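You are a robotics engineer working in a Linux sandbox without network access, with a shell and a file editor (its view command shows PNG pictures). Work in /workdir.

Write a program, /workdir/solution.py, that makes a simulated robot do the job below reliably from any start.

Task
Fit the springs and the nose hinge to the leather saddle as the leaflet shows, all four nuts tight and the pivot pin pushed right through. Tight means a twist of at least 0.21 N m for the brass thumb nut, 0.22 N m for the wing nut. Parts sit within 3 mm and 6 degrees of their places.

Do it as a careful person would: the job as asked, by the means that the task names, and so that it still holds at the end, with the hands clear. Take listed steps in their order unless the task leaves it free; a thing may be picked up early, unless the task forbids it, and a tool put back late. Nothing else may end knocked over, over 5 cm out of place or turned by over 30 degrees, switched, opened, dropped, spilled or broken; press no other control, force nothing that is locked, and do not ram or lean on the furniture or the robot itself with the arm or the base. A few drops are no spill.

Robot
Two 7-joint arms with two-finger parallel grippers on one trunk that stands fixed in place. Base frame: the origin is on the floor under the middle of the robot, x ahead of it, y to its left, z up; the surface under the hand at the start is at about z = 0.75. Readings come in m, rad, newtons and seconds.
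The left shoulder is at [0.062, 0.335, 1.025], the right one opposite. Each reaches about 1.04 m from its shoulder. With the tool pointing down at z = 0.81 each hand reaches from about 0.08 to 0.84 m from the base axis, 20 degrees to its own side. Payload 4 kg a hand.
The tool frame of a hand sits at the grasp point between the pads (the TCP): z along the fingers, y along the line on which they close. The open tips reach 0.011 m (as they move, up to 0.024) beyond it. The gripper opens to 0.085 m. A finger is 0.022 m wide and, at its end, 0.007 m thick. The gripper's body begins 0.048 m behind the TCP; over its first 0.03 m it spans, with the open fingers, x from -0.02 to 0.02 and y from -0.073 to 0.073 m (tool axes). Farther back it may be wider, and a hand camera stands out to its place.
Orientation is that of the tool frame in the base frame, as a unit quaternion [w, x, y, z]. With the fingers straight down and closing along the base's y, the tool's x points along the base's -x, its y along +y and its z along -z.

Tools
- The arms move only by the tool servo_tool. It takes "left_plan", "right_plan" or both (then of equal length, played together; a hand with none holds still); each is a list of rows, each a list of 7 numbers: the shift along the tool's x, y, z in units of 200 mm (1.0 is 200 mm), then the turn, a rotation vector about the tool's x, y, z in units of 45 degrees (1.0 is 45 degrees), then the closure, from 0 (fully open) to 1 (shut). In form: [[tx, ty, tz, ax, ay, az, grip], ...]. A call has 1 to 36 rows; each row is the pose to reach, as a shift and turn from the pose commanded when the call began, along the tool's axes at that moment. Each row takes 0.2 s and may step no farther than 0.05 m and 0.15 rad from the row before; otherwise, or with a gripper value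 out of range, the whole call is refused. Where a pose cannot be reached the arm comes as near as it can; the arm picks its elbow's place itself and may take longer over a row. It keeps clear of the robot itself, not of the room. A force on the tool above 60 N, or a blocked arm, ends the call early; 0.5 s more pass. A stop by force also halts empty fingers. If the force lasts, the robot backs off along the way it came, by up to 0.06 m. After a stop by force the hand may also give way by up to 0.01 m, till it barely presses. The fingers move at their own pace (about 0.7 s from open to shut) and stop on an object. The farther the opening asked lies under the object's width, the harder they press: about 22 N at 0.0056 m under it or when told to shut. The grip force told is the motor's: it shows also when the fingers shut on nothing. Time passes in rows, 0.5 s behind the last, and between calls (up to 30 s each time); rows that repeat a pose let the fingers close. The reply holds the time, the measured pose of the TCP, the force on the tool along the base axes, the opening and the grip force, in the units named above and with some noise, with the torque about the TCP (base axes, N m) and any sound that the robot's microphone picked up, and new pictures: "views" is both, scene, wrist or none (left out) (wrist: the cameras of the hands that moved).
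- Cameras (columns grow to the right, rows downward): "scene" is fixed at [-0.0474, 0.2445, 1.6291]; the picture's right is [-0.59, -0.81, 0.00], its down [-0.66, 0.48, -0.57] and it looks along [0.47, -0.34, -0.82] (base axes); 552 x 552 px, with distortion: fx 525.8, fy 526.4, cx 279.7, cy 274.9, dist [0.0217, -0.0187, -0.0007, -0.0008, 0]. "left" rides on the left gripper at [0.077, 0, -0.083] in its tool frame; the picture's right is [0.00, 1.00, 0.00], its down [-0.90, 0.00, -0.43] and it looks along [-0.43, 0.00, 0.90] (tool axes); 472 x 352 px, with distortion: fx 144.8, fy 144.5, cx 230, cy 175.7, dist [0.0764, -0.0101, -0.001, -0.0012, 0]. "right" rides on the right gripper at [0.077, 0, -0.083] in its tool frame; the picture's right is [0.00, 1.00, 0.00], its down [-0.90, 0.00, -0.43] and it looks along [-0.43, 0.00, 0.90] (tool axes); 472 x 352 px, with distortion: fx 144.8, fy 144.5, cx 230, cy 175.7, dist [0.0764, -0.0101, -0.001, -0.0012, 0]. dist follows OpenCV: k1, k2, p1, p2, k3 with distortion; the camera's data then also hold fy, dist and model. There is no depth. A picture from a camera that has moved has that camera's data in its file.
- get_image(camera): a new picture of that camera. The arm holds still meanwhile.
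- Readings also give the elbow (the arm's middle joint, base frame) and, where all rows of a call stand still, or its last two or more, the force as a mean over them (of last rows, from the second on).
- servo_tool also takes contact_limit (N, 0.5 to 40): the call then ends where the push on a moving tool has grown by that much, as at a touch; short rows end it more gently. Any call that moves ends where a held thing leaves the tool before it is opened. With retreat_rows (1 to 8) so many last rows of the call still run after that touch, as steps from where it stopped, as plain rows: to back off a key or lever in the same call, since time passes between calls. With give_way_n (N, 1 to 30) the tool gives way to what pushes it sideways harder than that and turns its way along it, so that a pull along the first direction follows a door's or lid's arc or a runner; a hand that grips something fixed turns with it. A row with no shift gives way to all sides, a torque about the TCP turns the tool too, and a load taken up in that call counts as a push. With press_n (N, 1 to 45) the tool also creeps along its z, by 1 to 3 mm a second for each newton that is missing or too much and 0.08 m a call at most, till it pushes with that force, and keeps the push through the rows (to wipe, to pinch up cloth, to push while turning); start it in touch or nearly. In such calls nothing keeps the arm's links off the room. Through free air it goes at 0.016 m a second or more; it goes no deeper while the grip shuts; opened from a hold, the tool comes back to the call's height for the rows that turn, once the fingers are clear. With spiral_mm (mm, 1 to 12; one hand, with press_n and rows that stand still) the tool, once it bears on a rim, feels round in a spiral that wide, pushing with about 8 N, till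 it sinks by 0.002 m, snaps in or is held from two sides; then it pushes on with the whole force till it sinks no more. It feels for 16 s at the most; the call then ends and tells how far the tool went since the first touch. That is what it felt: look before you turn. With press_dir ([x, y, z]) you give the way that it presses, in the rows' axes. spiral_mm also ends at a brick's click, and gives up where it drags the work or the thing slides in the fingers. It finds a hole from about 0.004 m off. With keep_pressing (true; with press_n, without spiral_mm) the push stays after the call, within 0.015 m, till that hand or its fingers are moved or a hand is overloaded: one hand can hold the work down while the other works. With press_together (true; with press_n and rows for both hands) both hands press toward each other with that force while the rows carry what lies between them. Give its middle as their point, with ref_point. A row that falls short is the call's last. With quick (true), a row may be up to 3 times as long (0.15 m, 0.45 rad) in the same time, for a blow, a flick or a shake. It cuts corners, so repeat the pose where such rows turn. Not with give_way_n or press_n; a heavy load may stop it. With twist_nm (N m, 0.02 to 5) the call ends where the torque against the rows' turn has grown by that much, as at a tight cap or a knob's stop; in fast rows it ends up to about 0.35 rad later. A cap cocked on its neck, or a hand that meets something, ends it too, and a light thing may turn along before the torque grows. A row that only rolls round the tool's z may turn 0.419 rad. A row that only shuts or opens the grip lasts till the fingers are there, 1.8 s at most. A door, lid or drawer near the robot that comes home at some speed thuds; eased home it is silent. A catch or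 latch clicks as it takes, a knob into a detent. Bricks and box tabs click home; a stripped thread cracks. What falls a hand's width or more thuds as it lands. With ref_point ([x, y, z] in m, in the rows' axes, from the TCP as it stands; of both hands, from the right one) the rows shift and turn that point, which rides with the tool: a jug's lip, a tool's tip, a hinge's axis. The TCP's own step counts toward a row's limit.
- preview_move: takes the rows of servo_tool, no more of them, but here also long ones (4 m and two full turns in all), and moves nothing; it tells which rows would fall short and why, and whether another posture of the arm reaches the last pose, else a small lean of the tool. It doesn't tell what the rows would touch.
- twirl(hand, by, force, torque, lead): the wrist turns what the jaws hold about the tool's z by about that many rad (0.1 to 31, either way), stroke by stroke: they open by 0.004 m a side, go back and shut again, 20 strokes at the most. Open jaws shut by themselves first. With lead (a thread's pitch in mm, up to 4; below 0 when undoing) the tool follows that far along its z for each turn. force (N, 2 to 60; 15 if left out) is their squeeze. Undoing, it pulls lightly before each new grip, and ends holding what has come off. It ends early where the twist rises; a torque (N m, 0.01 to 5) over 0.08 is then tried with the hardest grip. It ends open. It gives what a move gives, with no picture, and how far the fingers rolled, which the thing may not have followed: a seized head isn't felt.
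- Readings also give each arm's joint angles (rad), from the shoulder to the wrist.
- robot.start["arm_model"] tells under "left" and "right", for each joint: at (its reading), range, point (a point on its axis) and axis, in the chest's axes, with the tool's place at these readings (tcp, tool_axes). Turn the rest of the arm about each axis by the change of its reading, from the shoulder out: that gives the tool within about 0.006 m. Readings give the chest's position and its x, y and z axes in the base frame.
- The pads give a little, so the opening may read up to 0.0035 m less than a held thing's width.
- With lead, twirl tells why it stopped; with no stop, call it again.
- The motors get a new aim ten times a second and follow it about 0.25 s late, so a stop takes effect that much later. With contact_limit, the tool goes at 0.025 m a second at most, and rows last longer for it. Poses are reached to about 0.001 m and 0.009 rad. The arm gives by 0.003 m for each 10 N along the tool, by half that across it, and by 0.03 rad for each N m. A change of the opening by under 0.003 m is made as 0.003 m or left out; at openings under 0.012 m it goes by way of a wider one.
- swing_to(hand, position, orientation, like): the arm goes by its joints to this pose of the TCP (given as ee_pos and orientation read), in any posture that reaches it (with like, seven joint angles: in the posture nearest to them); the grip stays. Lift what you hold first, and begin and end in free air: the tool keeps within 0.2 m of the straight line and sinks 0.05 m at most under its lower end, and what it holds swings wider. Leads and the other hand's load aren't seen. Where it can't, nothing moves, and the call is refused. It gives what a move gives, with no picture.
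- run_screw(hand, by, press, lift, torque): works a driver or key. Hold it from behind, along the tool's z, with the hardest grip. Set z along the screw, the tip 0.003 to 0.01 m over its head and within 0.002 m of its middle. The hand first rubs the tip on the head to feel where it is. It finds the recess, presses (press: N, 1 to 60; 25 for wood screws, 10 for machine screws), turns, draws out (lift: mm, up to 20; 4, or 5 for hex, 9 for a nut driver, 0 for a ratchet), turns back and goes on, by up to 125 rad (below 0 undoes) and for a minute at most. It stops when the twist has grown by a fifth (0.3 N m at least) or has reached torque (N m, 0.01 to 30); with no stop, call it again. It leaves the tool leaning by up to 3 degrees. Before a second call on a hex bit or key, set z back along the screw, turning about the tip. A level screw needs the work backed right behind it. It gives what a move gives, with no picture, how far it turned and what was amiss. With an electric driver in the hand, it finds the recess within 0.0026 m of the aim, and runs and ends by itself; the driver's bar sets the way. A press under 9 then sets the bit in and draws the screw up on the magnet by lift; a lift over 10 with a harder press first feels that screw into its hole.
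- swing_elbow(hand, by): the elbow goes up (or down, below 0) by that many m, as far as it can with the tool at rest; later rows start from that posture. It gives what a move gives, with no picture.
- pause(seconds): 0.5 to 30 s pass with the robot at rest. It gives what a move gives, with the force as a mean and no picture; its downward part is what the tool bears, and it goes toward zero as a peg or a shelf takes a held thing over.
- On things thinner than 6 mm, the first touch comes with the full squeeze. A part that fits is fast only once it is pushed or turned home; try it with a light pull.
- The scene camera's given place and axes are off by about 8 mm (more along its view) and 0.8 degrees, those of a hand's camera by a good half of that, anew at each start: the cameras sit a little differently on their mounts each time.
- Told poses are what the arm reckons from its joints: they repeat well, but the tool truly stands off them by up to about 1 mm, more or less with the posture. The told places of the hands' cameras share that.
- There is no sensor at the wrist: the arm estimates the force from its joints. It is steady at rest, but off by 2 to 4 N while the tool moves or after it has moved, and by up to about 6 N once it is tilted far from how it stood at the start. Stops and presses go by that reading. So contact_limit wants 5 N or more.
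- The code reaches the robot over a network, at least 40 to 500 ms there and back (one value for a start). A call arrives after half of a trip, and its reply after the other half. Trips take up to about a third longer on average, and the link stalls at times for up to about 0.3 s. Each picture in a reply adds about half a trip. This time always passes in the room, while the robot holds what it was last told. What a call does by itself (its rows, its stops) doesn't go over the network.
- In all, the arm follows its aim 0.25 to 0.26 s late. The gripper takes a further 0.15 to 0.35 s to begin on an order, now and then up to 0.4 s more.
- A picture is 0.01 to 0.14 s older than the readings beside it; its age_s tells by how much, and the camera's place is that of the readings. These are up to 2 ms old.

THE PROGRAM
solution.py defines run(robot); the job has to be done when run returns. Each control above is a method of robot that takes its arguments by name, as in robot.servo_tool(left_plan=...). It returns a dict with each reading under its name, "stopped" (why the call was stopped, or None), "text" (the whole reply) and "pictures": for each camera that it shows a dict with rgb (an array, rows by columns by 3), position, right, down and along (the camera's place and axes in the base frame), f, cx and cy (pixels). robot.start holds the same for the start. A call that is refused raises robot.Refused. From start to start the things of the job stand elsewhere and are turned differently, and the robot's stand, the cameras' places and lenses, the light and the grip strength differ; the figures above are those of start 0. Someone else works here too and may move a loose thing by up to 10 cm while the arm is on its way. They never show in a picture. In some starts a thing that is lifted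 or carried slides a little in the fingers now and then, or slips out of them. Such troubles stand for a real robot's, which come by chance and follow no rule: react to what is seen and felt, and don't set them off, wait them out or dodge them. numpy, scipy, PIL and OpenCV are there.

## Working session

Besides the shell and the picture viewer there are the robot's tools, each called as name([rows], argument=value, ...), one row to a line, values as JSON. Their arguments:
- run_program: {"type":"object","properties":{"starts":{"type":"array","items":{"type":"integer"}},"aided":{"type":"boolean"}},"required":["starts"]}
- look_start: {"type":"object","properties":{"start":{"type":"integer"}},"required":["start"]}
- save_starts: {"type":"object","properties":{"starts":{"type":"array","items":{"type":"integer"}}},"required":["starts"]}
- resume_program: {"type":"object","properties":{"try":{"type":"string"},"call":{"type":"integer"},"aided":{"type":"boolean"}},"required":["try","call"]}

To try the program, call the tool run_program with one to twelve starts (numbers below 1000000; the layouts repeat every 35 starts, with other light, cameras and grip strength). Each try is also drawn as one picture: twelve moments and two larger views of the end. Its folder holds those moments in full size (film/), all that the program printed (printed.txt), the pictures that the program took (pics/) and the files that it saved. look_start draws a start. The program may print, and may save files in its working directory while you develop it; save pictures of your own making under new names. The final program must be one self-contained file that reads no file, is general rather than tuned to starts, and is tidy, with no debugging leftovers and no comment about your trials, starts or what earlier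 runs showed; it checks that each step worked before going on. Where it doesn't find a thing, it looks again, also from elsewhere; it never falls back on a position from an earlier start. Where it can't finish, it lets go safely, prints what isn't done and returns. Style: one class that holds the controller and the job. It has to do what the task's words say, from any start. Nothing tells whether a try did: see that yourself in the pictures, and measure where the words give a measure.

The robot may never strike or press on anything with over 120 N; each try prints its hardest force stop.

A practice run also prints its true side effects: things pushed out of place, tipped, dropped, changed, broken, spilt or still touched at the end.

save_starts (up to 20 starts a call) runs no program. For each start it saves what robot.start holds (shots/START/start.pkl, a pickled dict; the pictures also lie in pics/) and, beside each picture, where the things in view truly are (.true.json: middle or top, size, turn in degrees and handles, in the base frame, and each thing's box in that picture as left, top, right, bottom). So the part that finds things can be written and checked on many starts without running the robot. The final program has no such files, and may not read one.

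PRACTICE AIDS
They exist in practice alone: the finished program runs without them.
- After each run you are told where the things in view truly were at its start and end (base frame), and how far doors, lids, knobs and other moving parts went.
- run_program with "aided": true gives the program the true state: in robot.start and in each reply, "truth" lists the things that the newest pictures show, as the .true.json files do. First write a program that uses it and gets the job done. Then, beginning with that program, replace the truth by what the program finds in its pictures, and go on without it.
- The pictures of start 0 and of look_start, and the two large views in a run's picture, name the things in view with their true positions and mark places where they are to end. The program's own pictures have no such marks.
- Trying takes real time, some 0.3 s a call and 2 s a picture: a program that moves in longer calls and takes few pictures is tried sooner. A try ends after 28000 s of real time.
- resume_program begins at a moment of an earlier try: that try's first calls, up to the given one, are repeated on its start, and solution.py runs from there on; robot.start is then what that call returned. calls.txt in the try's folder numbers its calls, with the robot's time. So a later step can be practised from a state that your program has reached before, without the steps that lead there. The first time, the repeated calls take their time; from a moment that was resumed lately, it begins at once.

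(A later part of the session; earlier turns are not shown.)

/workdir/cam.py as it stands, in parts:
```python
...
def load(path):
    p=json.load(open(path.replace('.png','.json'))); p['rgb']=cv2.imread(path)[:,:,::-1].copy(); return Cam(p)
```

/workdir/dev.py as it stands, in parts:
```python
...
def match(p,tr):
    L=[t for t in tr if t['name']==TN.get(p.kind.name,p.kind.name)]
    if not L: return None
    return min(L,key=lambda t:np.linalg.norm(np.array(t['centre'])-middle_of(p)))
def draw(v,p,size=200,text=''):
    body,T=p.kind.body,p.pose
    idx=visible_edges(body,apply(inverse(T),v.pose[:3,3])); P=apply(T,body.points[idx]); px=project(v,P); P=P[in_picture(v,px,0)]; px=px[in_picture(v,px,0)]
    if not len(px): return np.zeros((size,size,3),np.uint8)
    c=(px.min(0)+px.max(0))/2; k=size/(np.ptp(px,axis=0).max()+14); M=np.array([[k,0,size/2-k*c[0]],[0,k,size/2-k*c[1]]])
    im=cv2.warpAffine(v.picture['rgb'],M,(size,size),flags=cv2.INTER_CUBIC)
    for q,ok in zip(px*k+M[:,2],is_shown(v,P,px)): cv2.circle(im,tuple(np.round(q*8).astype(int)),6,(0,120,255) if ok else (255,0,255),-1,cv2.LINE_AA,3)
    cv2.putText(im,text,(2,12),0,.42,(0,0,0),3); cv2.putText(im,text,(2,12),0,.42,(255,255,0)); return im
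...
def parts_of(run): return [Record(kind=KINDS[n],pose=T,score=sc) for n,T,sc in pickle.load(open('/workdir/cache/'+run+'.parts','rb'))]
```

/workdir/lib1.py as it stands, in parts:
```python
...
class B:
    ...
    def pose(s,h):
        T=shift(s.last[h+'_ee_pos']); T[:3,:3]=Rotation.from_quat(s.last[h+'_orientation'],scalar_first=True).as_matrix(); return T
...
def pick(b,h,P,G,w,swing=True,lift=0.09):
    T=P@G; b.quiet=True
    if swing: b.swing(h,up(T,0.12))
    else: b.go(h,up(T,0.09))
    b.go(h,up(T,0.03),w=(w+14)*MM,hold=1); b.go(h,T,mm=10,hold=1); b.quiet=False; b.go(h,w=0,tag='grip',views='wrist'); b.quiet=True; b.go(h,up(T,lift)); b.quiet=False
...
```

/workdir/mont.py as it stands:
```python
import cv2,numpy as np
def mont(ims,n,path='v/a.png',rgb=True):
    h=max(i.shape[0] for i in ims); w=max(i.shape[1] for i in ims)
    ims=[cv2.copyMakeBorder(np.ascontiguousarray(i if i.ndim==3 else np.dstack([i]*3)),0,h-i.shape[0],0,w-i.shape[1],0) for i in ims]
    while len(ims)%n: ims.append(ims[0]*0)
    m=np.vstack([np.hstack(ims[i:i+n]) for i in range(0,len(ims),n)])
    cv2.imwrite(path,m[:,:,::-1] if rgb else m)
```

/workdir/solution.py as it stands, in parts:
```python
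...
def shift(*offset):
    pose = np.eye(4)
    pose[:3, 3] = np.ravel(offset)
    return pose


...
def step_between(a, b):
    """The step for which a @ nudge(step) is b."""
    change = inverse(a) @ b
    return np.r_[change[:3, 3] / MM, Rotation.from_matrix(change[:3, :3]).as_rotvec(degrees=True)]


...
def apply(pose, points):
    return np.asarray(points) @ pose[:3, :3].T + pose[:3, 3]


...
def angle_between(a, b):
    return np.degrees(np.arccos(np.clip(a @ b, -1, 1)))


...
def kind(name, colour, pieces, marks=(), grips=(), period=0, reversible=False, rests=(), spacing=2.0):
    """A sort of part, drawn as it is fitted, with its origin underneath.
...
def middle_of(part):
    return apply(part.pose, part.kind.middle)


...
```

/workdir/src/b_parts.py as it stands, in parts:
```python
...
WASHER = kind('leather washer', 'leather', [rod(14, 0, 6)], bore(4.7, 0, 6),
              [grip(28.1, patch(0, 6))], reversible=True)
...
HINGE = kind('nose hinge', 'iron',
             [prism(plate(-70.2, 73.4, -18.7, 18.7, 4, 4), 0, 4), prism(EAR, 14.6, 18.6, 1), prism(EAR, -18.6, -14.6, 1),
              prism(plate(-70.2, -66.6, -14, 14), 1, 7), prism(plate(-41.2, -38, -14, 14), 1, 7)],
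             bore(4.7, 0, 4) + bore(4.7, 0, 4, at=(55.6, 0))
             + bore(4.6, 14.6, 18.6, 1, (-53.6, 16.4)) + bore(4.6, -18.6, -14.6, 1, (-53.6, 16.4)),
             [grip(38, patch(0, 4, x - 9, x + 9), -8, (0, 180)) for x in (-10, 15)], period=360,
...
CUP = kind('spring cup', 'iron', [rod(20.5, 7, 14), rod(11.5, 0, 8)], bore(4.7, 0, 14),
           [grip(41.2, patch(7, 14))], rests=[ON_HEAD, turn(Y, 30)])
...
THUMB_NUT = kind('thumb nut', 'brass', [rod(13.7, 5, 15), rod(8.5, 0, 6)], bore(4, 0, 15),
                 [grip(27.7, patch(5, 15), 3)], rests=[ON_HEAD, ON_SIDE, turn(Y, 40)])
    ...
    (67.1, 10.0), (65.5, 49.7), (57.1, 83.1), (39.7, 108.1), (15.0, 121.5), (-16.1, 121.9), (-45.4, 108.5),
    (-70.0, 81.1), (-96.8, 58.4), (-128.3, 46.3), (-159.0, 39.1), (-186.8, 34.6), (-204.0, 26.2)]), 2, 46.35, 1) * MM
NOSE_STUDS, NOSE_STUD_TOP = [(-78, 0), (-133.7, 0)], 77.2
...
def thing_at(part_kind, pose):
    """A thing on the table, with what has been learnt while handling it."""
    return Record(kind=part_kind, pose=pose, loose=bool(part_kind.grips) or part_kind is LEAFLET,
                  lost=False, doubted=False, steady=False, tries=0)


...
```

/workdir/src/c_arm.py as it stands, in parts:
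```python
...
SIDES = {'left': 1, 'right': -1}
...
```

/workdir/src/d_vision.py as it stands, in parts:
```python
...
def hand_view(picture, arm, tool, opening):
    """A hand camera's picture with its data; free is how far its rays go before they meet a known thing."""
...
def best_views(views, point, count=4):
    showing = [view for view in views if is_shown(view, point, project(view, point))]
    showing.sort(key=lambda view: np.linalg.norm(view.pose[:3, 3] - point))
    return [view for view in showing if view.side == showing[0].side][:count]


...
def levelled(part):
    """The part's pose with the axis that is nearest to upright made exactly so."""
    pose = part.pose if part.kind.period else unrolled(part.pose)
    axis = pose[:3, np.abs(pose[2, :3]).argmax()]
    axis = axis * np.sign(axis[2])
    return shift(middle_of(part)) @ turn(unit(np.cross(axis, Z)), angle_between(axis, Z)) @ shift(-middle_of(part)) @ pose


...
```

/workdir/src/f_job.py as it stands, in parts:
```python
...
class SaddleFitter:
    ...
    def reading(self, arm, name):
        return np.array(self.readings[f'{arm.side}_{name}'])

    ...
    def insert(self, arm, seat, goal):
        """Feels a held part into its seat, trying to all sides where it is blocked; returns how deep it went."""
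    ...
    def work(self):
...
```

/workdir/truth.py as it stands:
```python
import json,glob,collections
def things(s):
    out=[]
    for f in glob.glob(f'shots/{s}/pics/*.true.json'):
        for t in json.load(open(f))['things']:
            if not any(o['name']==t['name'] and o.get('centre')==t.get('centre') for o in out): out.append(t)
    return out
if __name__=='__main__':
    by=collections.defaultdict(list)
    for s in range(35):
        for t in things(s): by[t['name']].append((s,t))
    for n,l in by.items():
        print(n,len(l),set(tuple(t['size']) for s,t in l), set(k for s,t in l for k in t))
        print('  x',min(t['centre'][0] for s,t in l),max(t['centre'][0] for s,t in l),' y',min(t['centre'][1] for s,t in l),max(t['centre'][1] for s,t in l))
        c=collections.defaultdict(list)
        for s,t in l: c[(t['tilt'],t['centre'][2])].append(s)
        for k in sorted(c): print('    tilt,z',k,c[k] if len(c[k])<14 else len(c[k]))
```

```bash
cd /workdir && cat > tail.py <<'E'


# ================= development wrapper (not part of the final program)
import pickle, time, traceback, base64
np.set_printoptions(suppress=True, linewidth=200, precision=1)
KINDS={k.name:k for k in list(globals().values()) if isinstance(k,Record) and hasattr(k,'grips')}
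TN={'leather washer':'thick leather washer','spacer':'hinge spacer','spring':'coil spring','cross bar':'spring cross bar','thumb nut':'brass thumb nut'}
LOG=open('log.txt','w'); DEV=Record(calls=0,clock=0,truth=[],pics=0,t0=time.time()); _print=print
def log(*a): _print(f'{DEV.calls} {DEV.clock:.0f}',*a,file=LOG,flush=True)
def print(*a): log('!!',*a); _print(*a)
class Spy:
    def __init__(s,r): s.r=r; s.start=r.start; s.Refused=r.Refused
    def __getattr__(s,n):
        def call(**k):
            DEV.calls+=1; r=getattr(s.r,n)(**k); DEV.clock=r.get('clock',DEV.clock)
            if r.get('truth'): DEV.truth=r['truth']
            if r['stopped'] and "row's line" not in r['stopped']: log('  stop',n,r['stopped'][:150])
            if n=='twirl': log('  twirl',k['torque'],[l for l in r['text'].split('\n') if not l.startswith(('left','right','chest','clock'))])
            return r
        return call
def err(kind,pose):
    L=[t for t in DEV.truth if t['name']==TN.get(kind.name,kind.name)]; m=apply(pose,kind.middle)
    if not L: return ''
    t=min(L,key=lambda t:np.linalg.norm(t['centre']-m)); return f"err{(m-t['centre'])*1e3} truetilt {t.get('tilt')}"
SHOTS=open('views.pkl','wb')
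def keep(tag,**k): pickle.dump(dict(k,tag=tag,call=DEV.calls),SHOTS); SHOTS.flush()
_fit=fit; _pih=part_in_hand; _pin=pinpoint
def fit(kind,pose,views,slack,*a,**k):
    r=_fit(kind,pose,views,slack,*a,**k); who=traceback.extract_stack(limit=3); name=who[-2].name if who[-2].name!='<genexpr>' else who[-3].name
    if name in('take','is_seated','part_in_hand'):
        log('  fit',name,f'{r.score:.2f}',step_between(pose@shift(kind.middle),r.pose@shift(kind.middle)),'pic',DEV.pics); keep(name,kind=kind.name,guess=pose,pose=r.pose,score=r.score,pics=[v.n for v in views])
    return r
def pinpoint(part,views,others):
    r=_pin(part,views,others); log('  pinpoint',part.kind.name,f'{r.score:.2f}',middle_of(r)*1e3,f'tilt {angle_between(r.pose[:3,2],Z):.0f}',err(r.kind,r.pose),'pic',DEV.pics)
    keep('pinpoint',kind=r.kind.name,guess=part.pose,pose=r.pose,score=r.score,pics=[v.n for v in views],others=[(t.kind.name,t.pose,t.loose) for t in others]); return r
class Dev(SaddleFitter):
    def look(s,arm):
        v=super().look(arm); DEV.pics+=1; v.n=DEV.pics
        keep('view',n=v.n,picture=v.picture,side=arm.side,mount=arm.mount,grey=arm.grey,tool=v.tool,opening=float(v.opening),saddle=arm.saddle,truth=DEV.truth); return v
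    def survey(s):
        if STATE:
            st=pickle.loads(base64.b64decode(STATE)); s.outline=st['outline']; s.things=[thing_at(KINDS[n],p) for n,p in st['things']]
            for a,d in zip(s.arms,st['arms']): vars(a).update(d)
            for seat in s.seats[:st['k']]: seat.filled=seat.done=True
            for a in s.arms: s.look(a)
        else: super().survey()
        log('survey',len(s.things),[(a.saddle[:2,3]*1e3) for a in s.arms],f'real {time.time()-DEV.t0:.0f}')
    def fill(s,seat):
        k=[x is seat for x in s.seats].index(True)
        if seat.done: return
        if k>=STOP: raise RuntimeError('dev stop')
        pickle.dump(dict(k=k,calls=DEV.calls,clock=DEV.clock,outline=s.outline,things=[(t.kind.name,t.pose) for t in s.things],arms=[{n:v for n,v in vars(a).items() if n!='view'} for a in s.arms]),open(f'state{k}.pkl','wb'))
        log('SEAT',k,seat.name,f'real {time.time()-DEV.t0:.0f}'); super().fill(seat)
    def take(s,p):
        log('  plan',p.part.kind.name,p.arm.side,'seat' if p.seat else f'down {p.goal[:3,3]*1e3} {angle_between(p.goal[:3,2],Z):.0f}',f'tilt {angle_between(p.pick[:3,2],-Z):.0f}/{angle_between((p.goal@p.grasp)[:3,2],-Z):.0f} cost {p.cost:.0f} spare {p.spare*1e3:.0f} fall {p.fall*1e3:.0f}',p.grasp[:3,3]*1e3)
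        super().take(p); log('  held',f"{s.reading(p.arm,'grip_width')*1e3:.1f}",s.reading(p.arm,'gripper_force'))
    def push(s,arm,pose,*a,**k):
        c=DEV.calls; r=super().push(arm,pose,*a,**k); log('  push',traceback.extract_stack(limit=2)[0].name,f'short {r*1e3:.1f} calls {DEV.calls-c}',s.reading(arm,'contact_force')); return r
    def track_saddle(s,arm,view):
        b=arm.saddle; super().track_saddle(arm,view); log('  saddle',step_between(b,arm.saddle)[[0,1,5]])
    def wrench(s,arm):
        c=DEV.calls; r=super().wrench(arm); log('  wrench',r,DEV.calls-c,s.reading(arm,'moment')[2]); return r
def run(robot):
    try: Dev(Spy(robot)).work()
    except Exception: print(traceback.format_exc()[-900:])
    log('END',f'real {time.time()-DEV.t0:.0f}')
E
cat > build.sh <<'E'
#!/bin/bash
# ./build.sh -> final; ./build.sh dev [STOP]; ./build.sh dev STOP RUN SEAT -> resume state
cd /workdir; cat src/*.py > solution.py
[ "$1" = dev ] || exit 0
cat tail.py >> solution.py; echo "STOP=${2:-99}" >> solution.py
if [ -n "$3" ]; then echo "STATE='$(base64 -w0 runs/$3/state$4.pkl)'" >> solution.py
python3 -c "
import pickle; s=pickle.load(open('runs/$3/state$4.pkl','rb')); print('calls',s['calls'],'clock',s['clock'])
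print([l for l in open('runs/$3/calls.txt') if str(s['clock']) in l][:4])"
else echo "STATE=None" >> solution.py; fi
E
chmod +x build.sh; ./build.sh dev 5; python3 -c "import solution"; rm -f log.txt views.pkl; head -5 runs/027_start2/calls.txt
```

```text
1 12.6 s swing_to
2 12.9 s get_image
3 17.2 s swing_to
4 17.5 s get_image
5 23.6 s swing_to
```

run_program(starts=[0,2,7], aided=true)

```text
start 0: the program ran to its end; ended at 0 s after 0 calls; force stops 0; side effects: none; picture: runs/028_start0/film.png
truly, at the start (base frame, m): coil spring middle [0.655, 0.037, 0.769], turned -90.0 degrees; spring cup middle [0.761, 0.066, 0.757], turned -172.0 degrees; thick leather washer middle [0.44, 0.12, 0.77], turned -90.0 degrees; coil spring middle [0.565, 0.114, 0.794], turned 123.0 degrees; spring cup middle [0.299, 0.14, 0.757], turned 141.0 degrees; thick leather washer middle [0.44, 0.055, 0.77], turned -90.0 degrees; spring cross bar middle [0.473, -0.56, 0.783], turned -11.0 degrees; thick leather washer middle [0.375, 0.12, 0.77], turned -90.0 degrees; hinge spacer middle [0.511, 0.128, 0.765], turned 155.0 degrees; thick leather washer middle [0.375, 0.055, 0.77], turned -90.0 degrees; hinge spacer middle [0.726, 0.149, 0.755], turned 16.0 degrees; nose hinge middle [0.493, -0.477, 0.782], turned -86.0 degrees; pivot block middle [0.622, -0.35, 0.787], turned -1.0 degrees; pivot pin middle [0.623, -0.413, 0.78], turned -86.0 degrees; brass thumb nut middle [0.575, 0.197, 0.767], turned -90.0 degrees; brass thumb nut middle [0.507, 0.197, 0.767], turned -90.0 degrees
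truly, at the end (base frame, m): coil spring middle [0.655, 0.037, 0.769], turned -90.0 degrees; spring cup middle [0.761, 0.066, 0.757], turned -172.0 degrees; thick leather washer middle [0.44, 0.12, 0.77], turned -90.0 degrees; coil spring middle [0.565, 0.114, 0.794], turned 123.0 degrees; spring cup middle [0.299, 0.14, 0.757], turned 141.0 degrees; thick leather washer middle [0.44, 0.055, 0.77], turned -90.0 degrees; spring cross bar middle [0.473, -0.56, 0.783], turned -11.0 degrees; thick leather washer middle [0.375, 0.12, 0.77], turned -90.0 degrees; hinge spacer middle [0.511, 0.128, 0.765], turned 155.0 degrees; thick leather washer middle [0.375, 0.055, 0.77], turned -90.0 degrees; hinge spacer middle [0.726, 0.149, 0.755], turned 16.0 degrees; nose hinge middle [0.493, -0.477, 0.782], turned -86.0 degrees; pivot block middle [0.622, -0.35, 0.787], turned -1.0 degrees; pivot pin middle [0.623, -0.413, 0.78], turned -86.0 degrees; brass thumb nut middle [0.575, 0.197, 0.767], turned -90.0 degrees; brass thumb nut middle [0.507, 0.197, 0.767], turned -90.0 degrees
", line 1331, in survey
    saddle, views = rough_saddle(views), []
                    ~~~~~~~~~~~~^^^^^^^
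  File "solution.py", line 558, in rough_saddle
    colour, shown = colours_at(view, grid)
                    ~~~~~~~~~~^^^^^^^^^^^^
  File "solution.py", line 542, in colours_at
    return sample(view.smooth, pixels, method), is_shown(view, points, pixels)
                                                ~~~~~~~~^^^^^^^^^^^^^^^^^^^^^^
  File "solution.py", line 536, in is_shown
    return in_picture(view, pixels) & (distances < view.free[cells[..., 1], cells[..., 0]] + 4 * MM)
           ~~~~~~~~~~^^^^^^^^^^^^^^
  File "solution.py", line 193, in in_picture
    return ((pixels > margin) & (pixels < np.array(view.rgb.shape[1::-1]) - 1 - margin)).all(-1)
                                                   ^^^^^^^^
AttributeError: 'types.SimpleNamespace' object has no attribute 'rgb'

start 2: the program ran to its end; ended at 0 s after 0 calls; force stops 0; side effects: none; picture: runs/028_start2/film.png
truly, at the start (base frame, m): coil spring middle [0.57, 0.229, 0.794], turned 14.0 degrees; spring cup middle [0.322, 0.376, 0.757], turned -40.0 degrees; thick leather washer middle [0.438, 0.205, 0.77], turned -89.0 degrees; coil spring middle [0.67, 0.25, 0.784], turned 25.0 degrees; spring cup middle [0.563, 0.12, 0.767], turned -53.0 degrees; thick leather washer middle [0.439, 0.14, 0.77], turned -89.0 degrees; spring cross bar middle [0.572, -0.505, 0.77], turned 5.0 degrees; thick leather washer middle [0.373, 0.204, 0.77], turned -89.0 degrees; hinge spacer middle [0.498, 0.376, 0.755], turned -139.0 degrees; thick leather washer middle [0.374, 0.139, 0.77], turned -89.0 degrees; hinge spacer middle [0.659, 0.137, 0.755], turned -172.0 degrees; nose hinge middle [0.509, -0.394, 0.782], turned -85.0 degrees; pivot block middle [0.694, -0.2, 0.777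], turned -103.0 degrees; pivot pin middle [0.639, -0.328, 0.78], turned -85.0 degrees; brass thumb nut middle [0.571, 0.284, 0.767], turned -89.0 degrees; brass thumb nut middle [0.503, 0.283, 0.767], turned -89.0 degrees
truly, at the end (base frame, m): coil spring middle [0.57, 0.229, 0.794], turned 14.0 degrees; spring cup middle [0.322, 0.376, 0.757], turned -40.0 degrees; thick leather washer middle [0.438, 0.205, 0.77], turned -89.0 degrees; coil spring middle [0.67, 0.25, 0.784], turned 25.0 degrees; spring cup middle [0.563, 0.12, 0.767], turned -53.0 degrees; thick leather washer middle [0.439, 0.14, 0.77], turned -89.0 degrees; spring cross bar middle [0.572, -0.505, 0.77], turned 5.0 degrees; thick leather washer middle [0.373, 0.204, 0.77], turned -89.0 degrees; hinge spacer middle [0.498, 0.376, 0.755], turned -139.0 degrees; thick leather washer middle [0.374, 0.139, 0.77], turned -89.0 degrees; hinge spacer middle [0.659, 0.137, 0.755], turned -172.0 degrees; nose hinge middle [0.509, -0.394, 0.782], turned -85.0 degrees; pivot block middle [0.694, -0.2, 0.777], turned -103.0 degrees; pivot pin middle [0.639, -0.328, 0.78], turned -85.0 degrees; brass thumb nut middle [0.571, 0.284, 0.767], turned -89.0 degrees; brass thumb nut middle [0.503, 0.283, 0.767], turned -89.0 degrees
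", line 1331, in survey
    saddle, views = rough_saddle(views), []
                    ~~~~~~~~~~~~^^^^^^^
  File "solution.py", line 558, in rough_saddle
    colour, shown = colours_at(view, grid)
                    ~~~~~~~~~~^^^^^^^^^^^^
  File "solution.py", line 542, in colours_at
    return sample(view.smooth, pixels, method), is_shown(view, points, pixels)
                                                ~~~~~~~~^^^^^^^^^^^^^^^^^^^^^^
  File "solution.py", line 536, in is_shown
    return in_picture(view, pixels) & (distances < view.free[cells[..., 1], cells[..., 0]] + 4 * MM)
           ~~~~~~~~~~^^^^^^^^^^^^^^
  File "solution.py", line 193, in in_picture
    return ((pixels > margin) & (pixels < np.array(view.rgb.shape[1::-1]) - 1 - margin)).all(-1)
                                                   ^^^^^^^^
AttributeError: 'types.SimpleNamespace' object has no attribute 'rgb'

start 7: the program ran to its end; ended at 0 s after 0 calls; force stops 0; side effects: none; picture: runs/028_start7/film.png
truly, at the start (base frame, m): coil spring middle [0.693, 0.142, 0.794], turned -88.0 degrees; spring cup middle [0.683, 0.407, 0.757], turned -22.0 degrees; thick leather washer middle [0.556, 0.203, 0.77], turned -88.0 degrees; coil spring middle [0.851, 0.169, 0.784], turned -160.0 degrees; spring cup middle [0.594, 0.424, 0.757], turned 67.0 degrees; thick leather washer middle [0.558, 0.138, 0.77], turned -88.0 degrees; spring cross bar middle [0.584, -0.536, 0.766], turned -1.0 degrees; thick leather washer middle [0.491, 0.201, 0.77], turned -88.0 degrees; hinge spacer middle [0.677, 0.24, 0.765], turned 2.0 degrees; thick leather washer middle [0.493, 0.136, 0.77], turned -88.0 degrees; hinge spacer middle [0.762, 0.202, 0.755], turned 94.0 degrees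; nose hinge middle [0.62, -0.42, 0.782], turned -91.0 degrees; pivot block middle [0.533, -0.254, 0.777], turned 90.0 degrees; pivot pin middle [0.755, -0.367, 0.78], turned -91.0 degrees; brass thumb nut middle [0.689, 0.284, 0.767], turned -88.0 degrees; brass thumb nut middle [0.621, 0.282, 0.767], turned -88.0 degrees
truly, at the end (base frame, m): coil spring middle [0.693, 0.142, 0.794], turned -88.0 degrees; spring cup middle [0.683, 0.407, 0.757], turned -22.0 degrees; thick leather washer middle [0.556, 0.203, 0.77], turned -88.0 degrees; coil spring middle [0.851, 0.169, 0.784], turned -160.0 degrees; spring cup middle [0.594, 0.424, 0.757], turned 67.0 degrees; thick leather washer middle [0.558, 0.138, 0.77], turned -88.0 degrees; spring cross bar middle [0.584, -0.536, 0.766], turned -1.0 degrees; thick leather washer middle [0.491, 0.201, 0.77], turned -88.0 degrees; hinge spacer middle [0.677, 0.24, 0.765], turned 2.0 degrees; thick leather washer middle [0.493, 0.136, 0.77], turned -88.0 degrees; hinge spacer middle [0.762, 0.202, 0.755], turned 94.0 degrees; nose hinge middle [0.62, -0.42, 0.782], turned -91.0 degrees; pivot block middle [0.533, -0.254, 0.777], turned 90.0 degrees; pivot pin middle [0.755, -0.367, 0.78], turned -91.0 degrees; brass thumb nut middle [0.689, 0.284, 0.767], turned -88.0 degrees; brass thumb nut middle [0.621, 0.282, 0.767], turned -88.0 degrees
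", line 1331, in survey
    saddle, views = rough_saddle(views), []
                    ~~~~~~~~~~~~^^^^^^^
  File "solution.py", line 558, in rough_saddle
    colour, shown = colours_at(view, grid)
                    ~~~~~~~~~~^^^^^^^^^^^^
  File "solution.py", line 542, in colours_at
    return sample(view.smooth, pixels, method), is_shown(view, points, pixels)
                                                ~~~~~~~~^^^^^^^^^^^^^^^^^^^^^^
  File "solution.py", line 536, in is_shown
    return in_picture(view, pixels) & (distances < view.free[cells[..., 1], cells[..., 0]] + 4 * MM)
           ~~~~~~~~~~^^^^^^^^^^^^^^
  File "solution.py", line 193, in in_picture
    return ((pixels > margin) & (pixels < np.array(view.rgb.shape[1::-1]) - 1 - margin)).all(-1)
                                                   ^^^^^^^^
AttributeError: 'types.SimpleNamespace' object has no attribute 'rgb'
```

```bash
cd /workdir && sed -i 's/view.rgb.shape/view.smooth.shape/' src/*.py && grep -n "\.rgb" src/*.py; python3 -m pyflakes --version; ./build.sh dev 5
```

```text
python3.13: No module named pyflakes
```

run_program(starts=[2], aided=true)

```text
start 2: the program ran to its end; ended at 158 s after 61 calls; force stops 0; side effects: seat pad1 is still touched; picture: runs/029_start2/film.png
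truly, at the start (base frame, m): coil spring middle [0.57, 0.229, 0.794], turned 14.0 degrees; spring cup middle [0.322, 0.376, 0.757], turned -40.0 degrees; thick leather washer middle [0.438, 0.205, 0.77], turned -89.0 degrees; coil spring middle [0.67, 0.25, 0.784], turned 25.0 degrees; spring cup middle [0.563, 0.12, 0.767], turned -53.0 degrees; thick leather washer middle [0.439, 0.14, 0.77], turned -89.0 degrees; spring cross bar middle [0.572, -0.505, 0.77], turned 5.0 degrees; thick leather washer middle [0.373, 0.204, 0.77], turned -89.0 degrees; hinge spacer middle [0.498, 0.376, 0.755], turned -139.0 degrees; thick leather washer middle [0.374, 0.139, 0.77], turned -89.0 degrees; hinge spacer middle [0.659, 0.137, 0.755], turned -172.0 degrees; nose hinge middle [0.509, -0.394, 0.782], turned -85.0 degrees; pivot block middle [0.694, -0.2, 0.777], turned -103.0 degrees; pivot pin middle [0.639, -0.328, 0.78], turned -85.0 degrees; brass thumb nut middle [0.571, 0.284, 0.767], turned -89.0 degrees; brass thumb nut middle [0.503, 0.283, 0.767], turned -89.0 degrees
truly, at the end (base frame, m): coil spring middle [0.57, 0.229, 0.794], turned 14.0 degrees; spring cup middle [0.322, 0.376, 0.757], turned -40.0 degrees; thick leather washer middle [0.438, 0.205, 0.77], turned -89.0 degrees; coil spring middle [0.67, 0.25, 0.784], turned 25.0 degrees; spring cup middle [0.563, 0.12, 0.767], turned -53.0 degrees; thick leather washer middle [0.439, 0.14, 0.805], turned -89.0 degrees; spring cross bar middle [0.572, -0.505, 0.77], turned 5.0 degrees; thick leather washer middle [0.373, 0.204, 0.77], turned -89.0 degrees; hinge spacer middle [0.498, 0.376, 0.755], turned -139.0 degrees; thick leather washer middle [0.374, 0.139, 0.77], turned -89.0 degrees; hinge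 spacer middle [0.659, 0.137, 0.755], turned -172.0 degrees; nose hinge middle [0.509, -0.394, 0.782], turned -85.0 degrees; pivot block middle [0.694, -0.2, 0.777], turned -103.0 degrees; pivot pin middle [0.639, -0.328, 0.78], turned -85.0 degrees; brass thumb nut middle [0.571, 0.284, 0.767], turned -89.0 degrees; brass thumb nut middle [0.503, 0.283, 0.767], turned -89.0 degrees
^^^^^^^^^^^^^^^^^^^
  File "solution.py", line 1262, in travel
    if goal is None or not clear([begin, *line(begin, end, 16)], 0.03):
                           ~~~~~^^^^^^^^^^^^^^^^^^^^^^^^^^^^^^^^^^^^^^
  File "solution.py", line 1253, in clear
    return all(room_round(each, self.reading(arm, 'grip_width'), points, arm.load) > margin for each in path)
  File "solution.py", line 1253, in <genexpr>
    return all(room_round(each, self.reading(arm, 'grip_width'), points, arm.load) > margin for each in path)
               ~~~~~~~~~~^^^^^^^^^^^^^^^^^^^^^^^^^^^^^^^^^^^^^^^^^^^^^^^^^^^^^^^^^
  File "solution.py", line 980, in room_round
    shapes = [(hand.pads, pose), (hand.rest, pose)] + ([(load.kind.body, pose @ inverse(load.grasp))] if load else [])
                                                         ^^^^^^^^^
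AttributeError: 'types.SimpleNamespace' object has no attribute 'kind'
```

```bash
cd /workdir; cut -c1-170 $(ls -d runs/* | tail -1)/log.txt | tr -s ' ' | head -90
```

```text
44 94 survey 22 [array([554.6, -70.5]), array([555.4, -71. ])] real 96
44 94 SEAT 0 leather washer on the rear nose stud real 96
54 140 pinpoint leather washer 0.59 [438.8 139. 767.6] tilt 0 err[-0.2 -1. -2.4] truetilt 0 pic 17
54 140 plan leather washer left seat tilt 0/0 cost -17 spare 14 fall 8 [ 0. 0. 19.6]
58 149 fit take 0.58 [-0.7 -0.7 0. -0. -0. -0. ] pic 18
59 154 push take short 0.3 calls 1 [0.3 0.7 2.4]
61 158 held 26.8 41.5
61 158 !! ^^^^^^^^^^^^^^^^^^^
 File "solution.py", line 1262, in travel
 if goal is None or not clear([begin, *line(begin, end, 16)], 0.03):
 ~~~~~^^^^^^^^^^^^^^^^^^^^^^^^^^^^^^^^^^^^^^
 File "solution.py", line 1253, in clear
 return all(room_round(each, self.reading(arm, 'grip_width'), points, arm.load) > margin for each in path)
 File "solution.py", line 1253, in <genexpr>
 return all(room_round(each, self.reading(arm, 'grip_width'), points, arm.load) > margin for each in path)
 ~~~~~~~~~~^^^^^^^^^^^^^^^^^^^^^^^^^^^^^^^^^^^^^^^^^^^^^^^^^^^^^^^^^
 File "solution.py", line 980, in room_round
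 shapes = [(hand.pads, pose), (hand.rest, pose)] + ([(load.kind.body, pose @ inverse(load.grasp))] if load else [])
 ^^^^^^^^^
AttributeError: 'types.SimpleNamespace' object has no attribute 'kind'

61 158 END real 129
```

```bash
cd /workdir && sed -i 's/load.kind.body/load.part.kind.body/' src/e_plan.py && cat >> dev.py <<'E'
def records(run):
    R=[]; f=open(f'/workdir/runs/{run}/views.pkl','rb')
    try:
        while True: R.append(Record(**pickle.load(f)))
    except Exception: pass
    return R
def view_of(R,n):
    r=[r for r in R if r.tag=='view' and r.n==n][0]; v=hand_view(r.picture,r,r.tool,r.opening); v.n=n; v.truth=r.truth; v.saddle=r.saddle; return v
def part_of(r): return Record(kind=KINDS[r.kind],pose=r.pose)
E
cat > /tmp/d3.py <<'E'
import sys; sys.path.insert(0,'/workdir')
from dev import *
R=records('029_start2'); r=[r for r in R if r.tag=='pinpoint'][0]; vs=[view_of(R,n) for n in r.pics+[18]]; p=part_of(r)
print(step_between(np.eye(4),[x for x in R if x.tag=='view'][-1].mount))
for sel in ([0,1],[0,2],[1,2],[0,1,2],[0,1,2,3],[3]):
    f=fit(p.kind,p.pose,[vs[i] for i in sel],(3,3,3,.01,.01,1)); print(sel,middle_of(f)*1e3,round(f.score,2))
mont([draw(v,p,300) for v in vs],4)
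E
python3 /tmp/d3.py; sed -n 44,56p runs/029_start2/calls.txt | tr '\n' ';'
```

```text
[-4.67 -6.04 15.8   0.17 -0.13 -0.  ]
[0, 1] [438.87 139.   767.42] 0.61
[0, 2] [438.48 138.99 768.07] 0.61
[1, 2] [438.99 139.06 767.94] 0.59
[0, 1, 2] [438.77 139.01 767.64] 0.59
[0, 1, 2, 3] [438.58 138.98 768.01] 0.57
[3] [437.9  138.71 767.73] 0.57
44 94.2 s get_image;45 126.9 s servo_tool;46 132.1 s swing_to;47 133.0 s servo_tool;48 133.3 s get_image;49 135.7 s servo_tool;50 136.6 s servo_tool;51 136.9 s get_image;52 138.9 s servo_tool;53 139.9 s servo_tool;54 140.2 s get_image;55 145.4 s servo_tool;56 147.5 s servo_tool;
```

View /workdir/v/a.png

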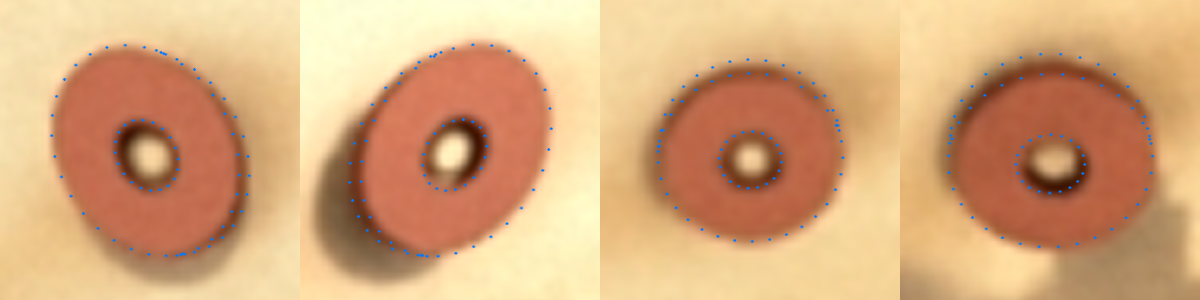

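```bash
cd /workdir && python3 - <<'E'
from truth import things
import collections
D=collections.defaultdict(set)
for s in range(35):
    for t in things(s): D[t['name']].add(tuple(t['size']))
for k,v in D.items(): print(k,sorted(v)[:4],len(v))
E
cat > /tmp/d4.py <<'E'
import sys; sys.path.insert(0,'/workdir')
from dev import *
for d in sorted(glob.glob('runs/02[67]_*')):
    run=os.path.basename(d); vs,cal,tr=survey(run); o=run[9:]
    for h in SIDES: o+=f' {step_between(np.eye(4),cal[h][0])[:3].round(0)}'
    E=collections.defaultdict(list) if (collections:=__import__('collections')) else 0
    for p in parts_of(run):
        if p.kind in(WASHER,THUMB_NUT,CUP,HINGE) and (t:=match(p,tr)) and t['tilt']<3:
            f=fit(p.kind,levelled(p),best_views(vs,middle_of(p)),(3,3,3,.01,.01,1)); E[p.kind.name].append((middle_of(f)-t['centre'])[2]*1e3)
    print(o,{k[-4:]:round(float(np.mean(v)),1) for k,v in sorted(E.items())})
E
python3 /tmp/d4.py; grep -h " grip " runs/02[01]_start0/printed.txt | grep -o " w [0-9.]* [0-9.]*" | tr '\n' ';'
```

```text
coil spring [(0.038, 0.038, 0.068)] 1
spring cup [(0.042, 0.042, 0.014)] 1
thick leather washer [(0.028, 0.028, 0.006)] 1
spring cross bar [(0.188, 0.028, 0.032)] 1
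hinge spacer [(0.018, 0.018, 0.011)] 1
nose hinge [(0.038, 0.145, 0.028)] 1
pivot block [(0.027, 0.024, 0.054)] 1
pivot pin [(0.068, 0.017, 0.017)] 1
brass thumb nut [(0.028, 0.028, 0.015)] 1
0 [-3. -1.  1.] [-2.  2. 10.] {'sher': -1.8, 'inge': -0.3, ' cup': -1.5, ' nut': -0.2}
1 [-0.  0. -3.] [ 2. -2.  0.] {'sher': -1.7, 'inge': -1.1, ' cup': -0.4, ' nut': -1.2}
14 [-1.  2.  5.] [ 1.  3. -2.] {'sher': -1.5, 'inge': -0.4, ' cup': -0.1, ' nut': 0.5}
22 [-1. -0. -8.] [  0.   1. -10.] {'sher': -2.2, 'inge': -0.5, ' cup': 0.3, ' nut': -1.1}
5 [ 4. -1.  2.] [ 4. -1. -2.] {'sher': -1.0, 'inge': -0.7, ' cup': -1.3, ' nut': -1.4}
8 [ -0.  -2. -12.] [ 1. -4.  2.] {'sher': -2.1, 'inge': -0.1, ' cup': -2.0, ' nut': -0.4}
11 [-1.  1.  1.] [-1.  2.  5.] {'sher': -2.3, 'inge': -1.1, ' cup': -1.2, ' nut': 0.8}
12 [ 2. -1.  4.] [ 2. -1.  8.] {'sher': -1.0, 'inge': -1.3, ' cup': -1.5, ' nut': -0.1}
19 [-2. -3. -0.] [  3.   4. -10.] {'sher': -1.9, ' cup': -1.4, ' nut': -0.6}
2 [-5. -6. 16.] [6. 3. 7.] {'sher': -2.0, 'inge': -0.2, ' cup': 2.4, ' nut': -0.8}
23 [ 3. -3. 11.] [0. 6. 0.] {'sher': -1.4, 'inge': -0.5, ' cup': -1.5, ' nut': 0.1}
25 [0. 1. 8.] [-3. -1.  4.] {'sher': -2.0, 'inge': -0.1, ' cup': -1.4, ' nut': -0.9}
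31 [-1.  1. -2.] [-1.  0.  4.] {'sher': -1.7, 'inge': -0.8, ' cup': -0.8, ' nut': -0.6}
7 [ 7. -1. -3.] [ 3. -0. -6.] {'sher': -1.4, 'inge': -0.7, ' cup': 0.5, ' nut': 0.0}
 w 23.9 21.6; w 16.7 21.6; w 37.6 21.2; w 41.0 21.4; w 28.1 21.7; w 37.6 22.0; w 41.4 21.2; w 28.1 21.9; w 8.0 21.6;
```

```bash
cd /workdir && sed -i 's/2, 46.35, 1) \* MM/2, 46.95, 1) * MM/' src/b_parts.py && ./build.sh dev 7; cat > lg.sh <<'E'
#!/bin/bash
# lg.sh RUN [from-regex] : compact log
sed -n "/${2:-.}/,\$p" runs/$1/log.txt | sed -e 's/-0\. /0 /g; s/-0\.\]/0]/; s/0\. /0 /g; s/leather //; s/truetilt/tt/' | tr -s ' ' | cut -c1-190
E
chmod +x lg.sh
```

```text
(no output)
```

run_program(starts=[2], aided=true)

```text
start 2: the program ran to its end; ended at 1646 s after 682 calls; force stops 0; side effects: none; picture: runs/030_start2/film.png
truly, at the start (base frame, m): coil spring middle [0.57, 0.229, 0.794], turned 14.0 degrees; spring cup middle [0.322, 0.376, 0.757], turned -40.0 degrees; thick leather washer middle [0.438, 0.205, 0.77], turned -89.0 degrees; coil spring middle [0.67, 0.25, 0.784], turned 25.0 degrees; spring cup middle [0.563, 0.12, 0.767], turned -53.0 degrees; thick leather washer middle [0.439, 0.14, 0.77], turned -89.0 degrees; spring cross bar middle [0.572, -0.505, 0.77], turned 5.0 degrees; thick leather washer middle [0.373, 0.204, 0.77], turned -89.0 degrees; hinge spacer middle [0.498, 0.376, 0.755], turned -139.0 degrees; thick leather washer middle [0.374, 0.139, 0.77], turned -89.0 degrees; hinge spacer middle [0.659, 0.137, 0.755], turned -172.0 degrees; nose hinge middle [0.509, -0.394, 0.782], turned -85.0 degrees; pivot block middle [0.694, -0.2, 0.777], turned -103.0 degrees; pivot pin middle [0.639, -0.328, 0.78], turned -85.0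 degrees; brass thumb nut middle [0.571, 0.284, 0.767], turned -89.0 degrees; brass thumb nut middle [0.503, 0.283, 0.767], turned -89.0 degrees
truly, at the end (base frame, m): coil spring middle [0.57, 0.229, 0.794], turned 14.0 degrees; spring cup middle [0.322, 0.376, 0.757], turned -40.0 degrees; thick leather washer middle [0.438, 0.205, 0.77], turned -89.0 degrees; coil spring middle [0.67, 0.25, 0.784], turned 25.0 degrees; spring cup middle [0.563, 0.12, 0.767], turned -53.0 degrees; thick leather washer middle [0.477, -0.069, 0.799], turned 55.0 degrees; spring cross bar middle [0.572, -0.505, 0.77], turned 5.0 degrees; thick leather washer middle [0.373, 0.204, 0.77], turned -89.0 degrees; hinge spacer middle [0.422, -0.07, 0.807], turned 109.0 degrees; thick leather washer middle [0.421, -0.069, 0.799], turned 78.0 degrees; hinge spacer middle [0.477, -0.07, 0.807], turned -73.0 degrees; nose hinge middle [0.422, -0.069, 0.827], turned -92.0 degrees; pivot block middle [0.694, -0.2, 0.777], turned -103.0 degrees; pivot pin middle [0.638, -0.329, 0.78], turned -85.0 degrees; brass thumb nut middle [0.571, 0.284, 0.767], turned -89.0 degrees; brass thumb nut middle [0.503, 0.283, 0.767], turned -89.0 degrees
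spacer on the rear nose stud: the spacer slipped out of the fingers.
spacer on the rear nose stud: the spacer slipped out of the fingers.
wing nut on the front nose stud: the wing nut seems to have moved.
wing nut on the front nose stud: the left hand was stopped on its way.
While withdrawing: the wing nut slipped out of the fingers.
wing nut on the front nose stud: the wing nut is nowhere near its last place.
wing nut on the front nose stud: the wing nut is no longer where it was.
wing nut on the front nose stud: the wing nut is nowhere near its last place.
wing nut on the front nose stud: the wing nut seems to have moved.
Giving up: the wing nut on the front nose stud could not be fitted.
Not done: wing nut on the front nose stud, pivot block in the clevis, pivot pin through the clevis, spring on the right long stud, spring on the left long stud, spring cup on the right long stud, spring cup on the left long stud, leather washer on the right long stud, leather washer on the left long stud, cross bar on the long studs, thumb nut on the right long stud, thumb nut on the left long stud.
```

```bash
cd /workdir; ./lg.sh 030_start2 | head -130
```

```text
44 94 survey 22 [array([554.6, -70.5]), array([555.3, -70.9])] real 131
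44 94 SEAT 0 washer on the rear nose stud real 131
54 141 pinpoint washer 0.58 [438.6 139. 768.6] tilt 0 err[-0.4 -1. -1.4] tt 0 pic 17
54 141 plan washer left seat tilt 0/0 cost -17 spare 14 fall 8 [ 0 0 18.3]
58 150 fit take 0.57 [-0.3 -0.5 0 0 0 0 ] pic 18
59 155 push take short 0.1 calls 1 [-0.1 1. 2.8]
61 159 held 26.8 41.9
65 171 fit part_in_hand 0.35 [-0.1 0.2 0 0 -0.1 0 ] pic 19
65 171 fit part_in_hand 0.46 [-1.5 0.1 -1.1 0 -0.8 0 ] pic 19
65 171 fit part_in_hand 0.17 [ 0.4 0.2 -1.4 0 -0.1 0 ] pic 19
65 171 fit part_in_hand 0.17 [-0.5 0.1 0.5 0 0.5 0 ] pic 19
65 171 saddle [ 0 -0.2 -0.1]
69 182 push insert short 1.3 calls 3 [-0.1 -2.7 2.5]
72 185 fit is_seated 0.40 [-0.8 1.3 0.4 1.5 0.3 -0.1] pic 20
72 185 SEAT 1 washer on the front nose stud real 210
83 208 pinpoint washer 0.63 [373.8 138.2 768.8] tilt 0 err[-0.2 -0.8 -1.2] tt 0 pic 23
83 208 plan washer left seat tilt 0/0 cost -14 spare 14 fall 8 [ 0 0 18.3]
87 218 fit take 0.59 [-0.2 -0.7 0 0 0 0.4] pic 24
88 223 push take short 0.1 calls 1 [-0.3 0.4 1.5]
90 226 held 27.6 41.8
94 239 fit part_in_hand 0.33 [ 0 0.1 -0.1 0 -0.2 0 ] pic 25
94 239 fit part_in_hand 0.44 [-1.2 0.1 -1.9 0 -1. 0 ] pic 25
94 239 fit part_in_hand 0.42 [-1.7 0 0.5 0 0.2 0 ] pic 25
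94 239 fit part_in_hand 0.20 [-0.4 0.1 -0.3 0 0.7 0 ] pic 25
94 239 saddle [0.1 0.6 0 ]
96 247 push insert short 0.0 calls 1 [ 1.8 -2.1 2.4]
99 250 fit is_seated 0.38 [-0.7 -0.3 -1.6 -0.1 -0.7 0.1] pic 26
99 250 SEAT 2 spacer on the rear nose stud real 280
110 278 pinpoint spacer 0.51 [658.8 135.7 755.5] tilt 0 err[-0.2 -1.3 0.5] tt 0 pic 29
110 278 plan spacer left seat tilt 0/0 cost -2 spare 14 fall 4 [ 0 0 26.4]
114 293 fit take 0.43 [0 -0.1 0 0 0 0 ] pic 30
115 298 push take short -0.3 calls 1 [-0.1 1.5 2.3]
117 302 held 16.7 41.7
118 304 stop servo_tool stopped in row 6 (left hand): the held thing left the tool; the commanded pose is now the measured one
118 304 !! spacer on the rear nose stud: the spacer slipped out of the fingers.
136 330 pinpoint spacer 0.48 [638.4 212. 755.5] tilt 0 err[ 0.4 -1. 0.5] tt 180 pic 36
136 330 plan spacer left seat tilt 0/0 cost -1 spare 14 fall 4 [-3. 0 26.4]
141 346 fit take 0.32 [ 0.6 0.1 0 0 0 0.1] pic 37
142 350 push take short -0.2 calls 1 [-0.9 0.8 1.6]
144 354 held 16.7 41.9
146 359 stop swing_to stopped (left hand): the held thing left the tool; the commanded pose is now the measured one
146 359 !! spacer on the rear nose stud: the spacer slipped out of the fingers.
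164 382 pinpoint spacer 0.53 [609.3 119.9 765.5] tilt 0 err[ 0.3 -1.1 0.5] tt 180 pic 43
164 382 plan spacer left seat tilt 0/0 cost -9 spare 14 fall 4 [ 0 0 25.1]
168 392 fit take 0.45 [ 0 -0.4 0 0 0 -0.1] pic 44
169 397 push take short -0.5 calls 1 [1.1 0.8 2.3]
171 401 held 17.3 41.8
175 412 fit part_in_hand 0.49 [0 0.1 0 0 0.1 0 ] pic 45
175 412 fit part_in_hand 0.56 [ 0.5 0.2 1. 0 2.3 0 ] pic 45
175 412 fit part_in_hand 0.17 [-2. 0 -2.3 0 -6.8 0 ] pic 45
175 412 fit part_in_hand 0.10 [ 0.9 0.1 2.2 0 4.3 0 ] pic 45
175 412 saddle [ 0.1 -0.6 0 ]
177 419 push insert short 0.2 calls 1 [-0.5 0.1 2.3]
180 423 fit is_seated 0.16 [-0.4 0.6 1. -3.7 -2.6 -0.1] pic 46
180 423 SEAT 3 spacer on the front nose stud real 452
191 447 pinpoint spacer 0.46 [498.7 375.4 755.5] tilt 0 err[ 0.7 -0.6 0.5] tt 0 pic 49
191 447 plan spacer left seat tilt 0/0 cost -1 spare 14 fall 4 [-6. 0 26.4]
195 458 fit take 0.45 [ 0.7 -0.1 0 0 0 -0.1] pic 50
196 463 push take short 0.1 calls 1 [0.2 1.2 2.3]
198 467 held 17.3 41.6
202 474 fit part_in_hand 0.07 [ 0.1 -0.1 -0.1 0 0.1 0 ] pic 51
202 474 fit part_in_hand 0.34 [ 2.1 -0.6 0.8 0.1 -1.8 0 ] pic 51
202 474 fit part_in_hand 0.31 [ 1.1 -0.2 1.9 0 4.9 0 ] pic 51
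202 474 fit part_in_hand 0.16 [-1. 0 -1.8 0 -6. 0 ] pic 51
202 474 saddle [-0.9 0.1 0 ]
204 482 push insert short 0.6 calls 1 [0.2 0.1 2.7]
207 485 fit is_seated 0.17 [-1.5 -1.9 2.3 3.1 -2.1 -0.1] pic 52
217 501 fit is_seated 0.16 [ 0.2 -0.3 -1.3 1.9 -0.5 0 ] pic 55
217 501 SEAT 4 nose hinge on the nose studs real 536
227 520 pinpoint nose hinge 0.51 [ 509.8 -395.5 782.5] tilt 0 err[ 0.8 -1.5 0.5] tt 0 pic 58
227 520 plan nose hinge right seat tilt 0/0 cost -8 spare 14 fall 0 [15. 0 20.1]
231 529 fit take 0.55 [ 0.5 -0.4 0 0 0 -0.1] pic 59
232 534 push take short -0.4 calls 1 [ 1.1 -1.9 1.2]
234 537 held 38.0 41.8
240 546 fit part_in_hand 0.20 [-0.1 -0.4 -0.1 -0.1 -0.1 -0.1] pic 60
240 546 fit part_in_hand 0.42 [0 -1.4 0.9 0 -0.9 0.1] pic 60
240 546 fit part_in_hand 0.50 [-0.1 -1.3 2.9 0.2 -2. 0 ] pic 60
240 546 fit part_in_hand 0.35 [-1. -0.3 1. 0.2 -0.6 0.5] pic 60
240 546 saddle [ 0.5 -0.1 0.2]
243 554 push insert short 2.9 calls 2 [ 1.6 -2.6 -0.3]
249 560 fit is_seated 0.60 [-1. 0 0.8 0.3 -1.8 0.1] pic 61
249 560 SEAT 5 wing nut on the rear nose stud real 605
260 575 pinpoint wing nut 0.39 [ 501.9 -315.5 770.5] tilt 0 pic 64
260 575 plan wing nut right seat tilt 0/0 cost -9 spare 14 fall 0 [0 0 26.9]
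264 586 fit take 0.42 [ 0.2 -0.3 0 0 0 -0.3] pic 65
265 591 push take short -0.3 calls 1 [ 0.9 -1.9 1.3]
267 595 held 16.7 42.0
271 602 fit part_in_hand 0.30 [-0.1 -0.1 0.1 -0.2 -0.1 -0.1] pic 66
271 602 fit part_in_hand 0.44 [-0.2 0 0.9 -2.4 -0.1 -0.1] pic 66
271 602 fit part_in_hand 0.14 [-0.2 0.8 0.1 2.3 0 0 ] pic 66
271 602 fit part_in_hand 0.20 [-0.2 1. 1.5 0.9 0 0 ] pic 66
271 602 saddle [ 0.1 0.2 -0.2]
274 608 push start_nut short 8.3 calls 2 [-0.4 -3.3 2.2]
278 614 push start_nut short 5.6 calls 2 [-1. -2.7 1.4]
325 736 stop servo_tool stopped in row 28 (right hand): the torque grew by the amount asked; the commanded pose is now the measured one
331 745 wrench True 6 0.63
333 748 SEAT 6 wing nut on the front nose stud real 998
347 775 pinpoint wing nut 0.48 [ 394.9 -324.2 767.7] tilt 91 pic 69
347 775 plan wing nut left down [ 436.5 -311.5 760 ] 0 tilt 31/60 cost 41 spare 14 fall 0 [-16.3 0 23.9]
351 786 fit take 0.45 [ 0.1 0 -2.1 -0.4 0.1 0 ] pic 70
351 786 !! wing nut on the front nose stud: the wing nut seems to have moved.
361 805 pinpoint wing nut 0.49 [ 395. -324.3 767.6] tilt 91 pic 73
361 805 plan wing nut left down [ 436.5 -311.5 760 ] 0 tilt 31/60 cost 40 spare 14 fall 0 [-16.3 0 23.9]
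365 816 fit take 0.41 [ 0 0 -2.5 -0.5 0.2 0 ] pic 74
366 821 push take short -0.6 calls 1 [-1.8 0.7 2.3]
368 825 stop servo_tool stopped in row 3 (left hand): the held thing left the tool; the commanded pose is now the measured one
368 825 !! wing nut on the front nose stud: the left hand was stopped on its way.
369 826 !! While withdrawing: the wing nut slipped out of the fingers.
383 855 !! wing nut on the front nose stud: the wing nut is nowhere near its last place.
388 880 saddle [-0.4 0.4 -0.1]
410 927 saddle [ 0.1 -0.6 -0.1]
432 1001 saddle [0.4 0.3 0 ]
454 1047 saddle [-0.6 -0.2 0 ]
476 1122 saddle [ 0.5 0.2 -0.1]
498 1168 saddle [-0.5 -0.1 0.1]
520 1242 saddle [ 0.7 0 0 ]
542 1288 saddle [-0.7 0 0 ]
569 1362 pinpoint wing nut 0.19 [ 400.1 -318.2 770.5] tilt 0 pic 136
569 1362 !! wing nut on the front nose stud: the wing nut is no longer where it was.
579 1377 !! wing nut on the front nose stud: the wing nut is nowhere near its last place.
583 1394 saddle [ 0.4 -0.1 0 ]
605 1440 saddle [-0.5 -0.3 0.1]
627 1513 saddle [ 0.7 0.5 -0.1]
649 1559 saddle [-0.7 -0.1 0.1]
676 1634 pinpoint wing nut 0.23 [ 401.9 -318.8 772.2] tilt 18 pic 170
676 1634 plan wing nut right down [ 436.5 -311.5 760 ] 0 tilt 9/10 cost -8 spare 14 fall 0 [-2.7 0 26.4]
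680 1643 fit take 0.15 [-0.4 -0.7 0 -0.2 0.1 0.5] pic 171
680 1643 !! wing nut on the front nose stud: the wing nut seems to have moved.
681 1645 !! Giving up: the wing nut on the front nose stud could not be fitted.
682 1646 !! Not done: wing nut on the front nose stud, pivot block in the clevis, pivot pin through the clevis, spring on the right long stud, spring on the left long stud, spring cup on the
```

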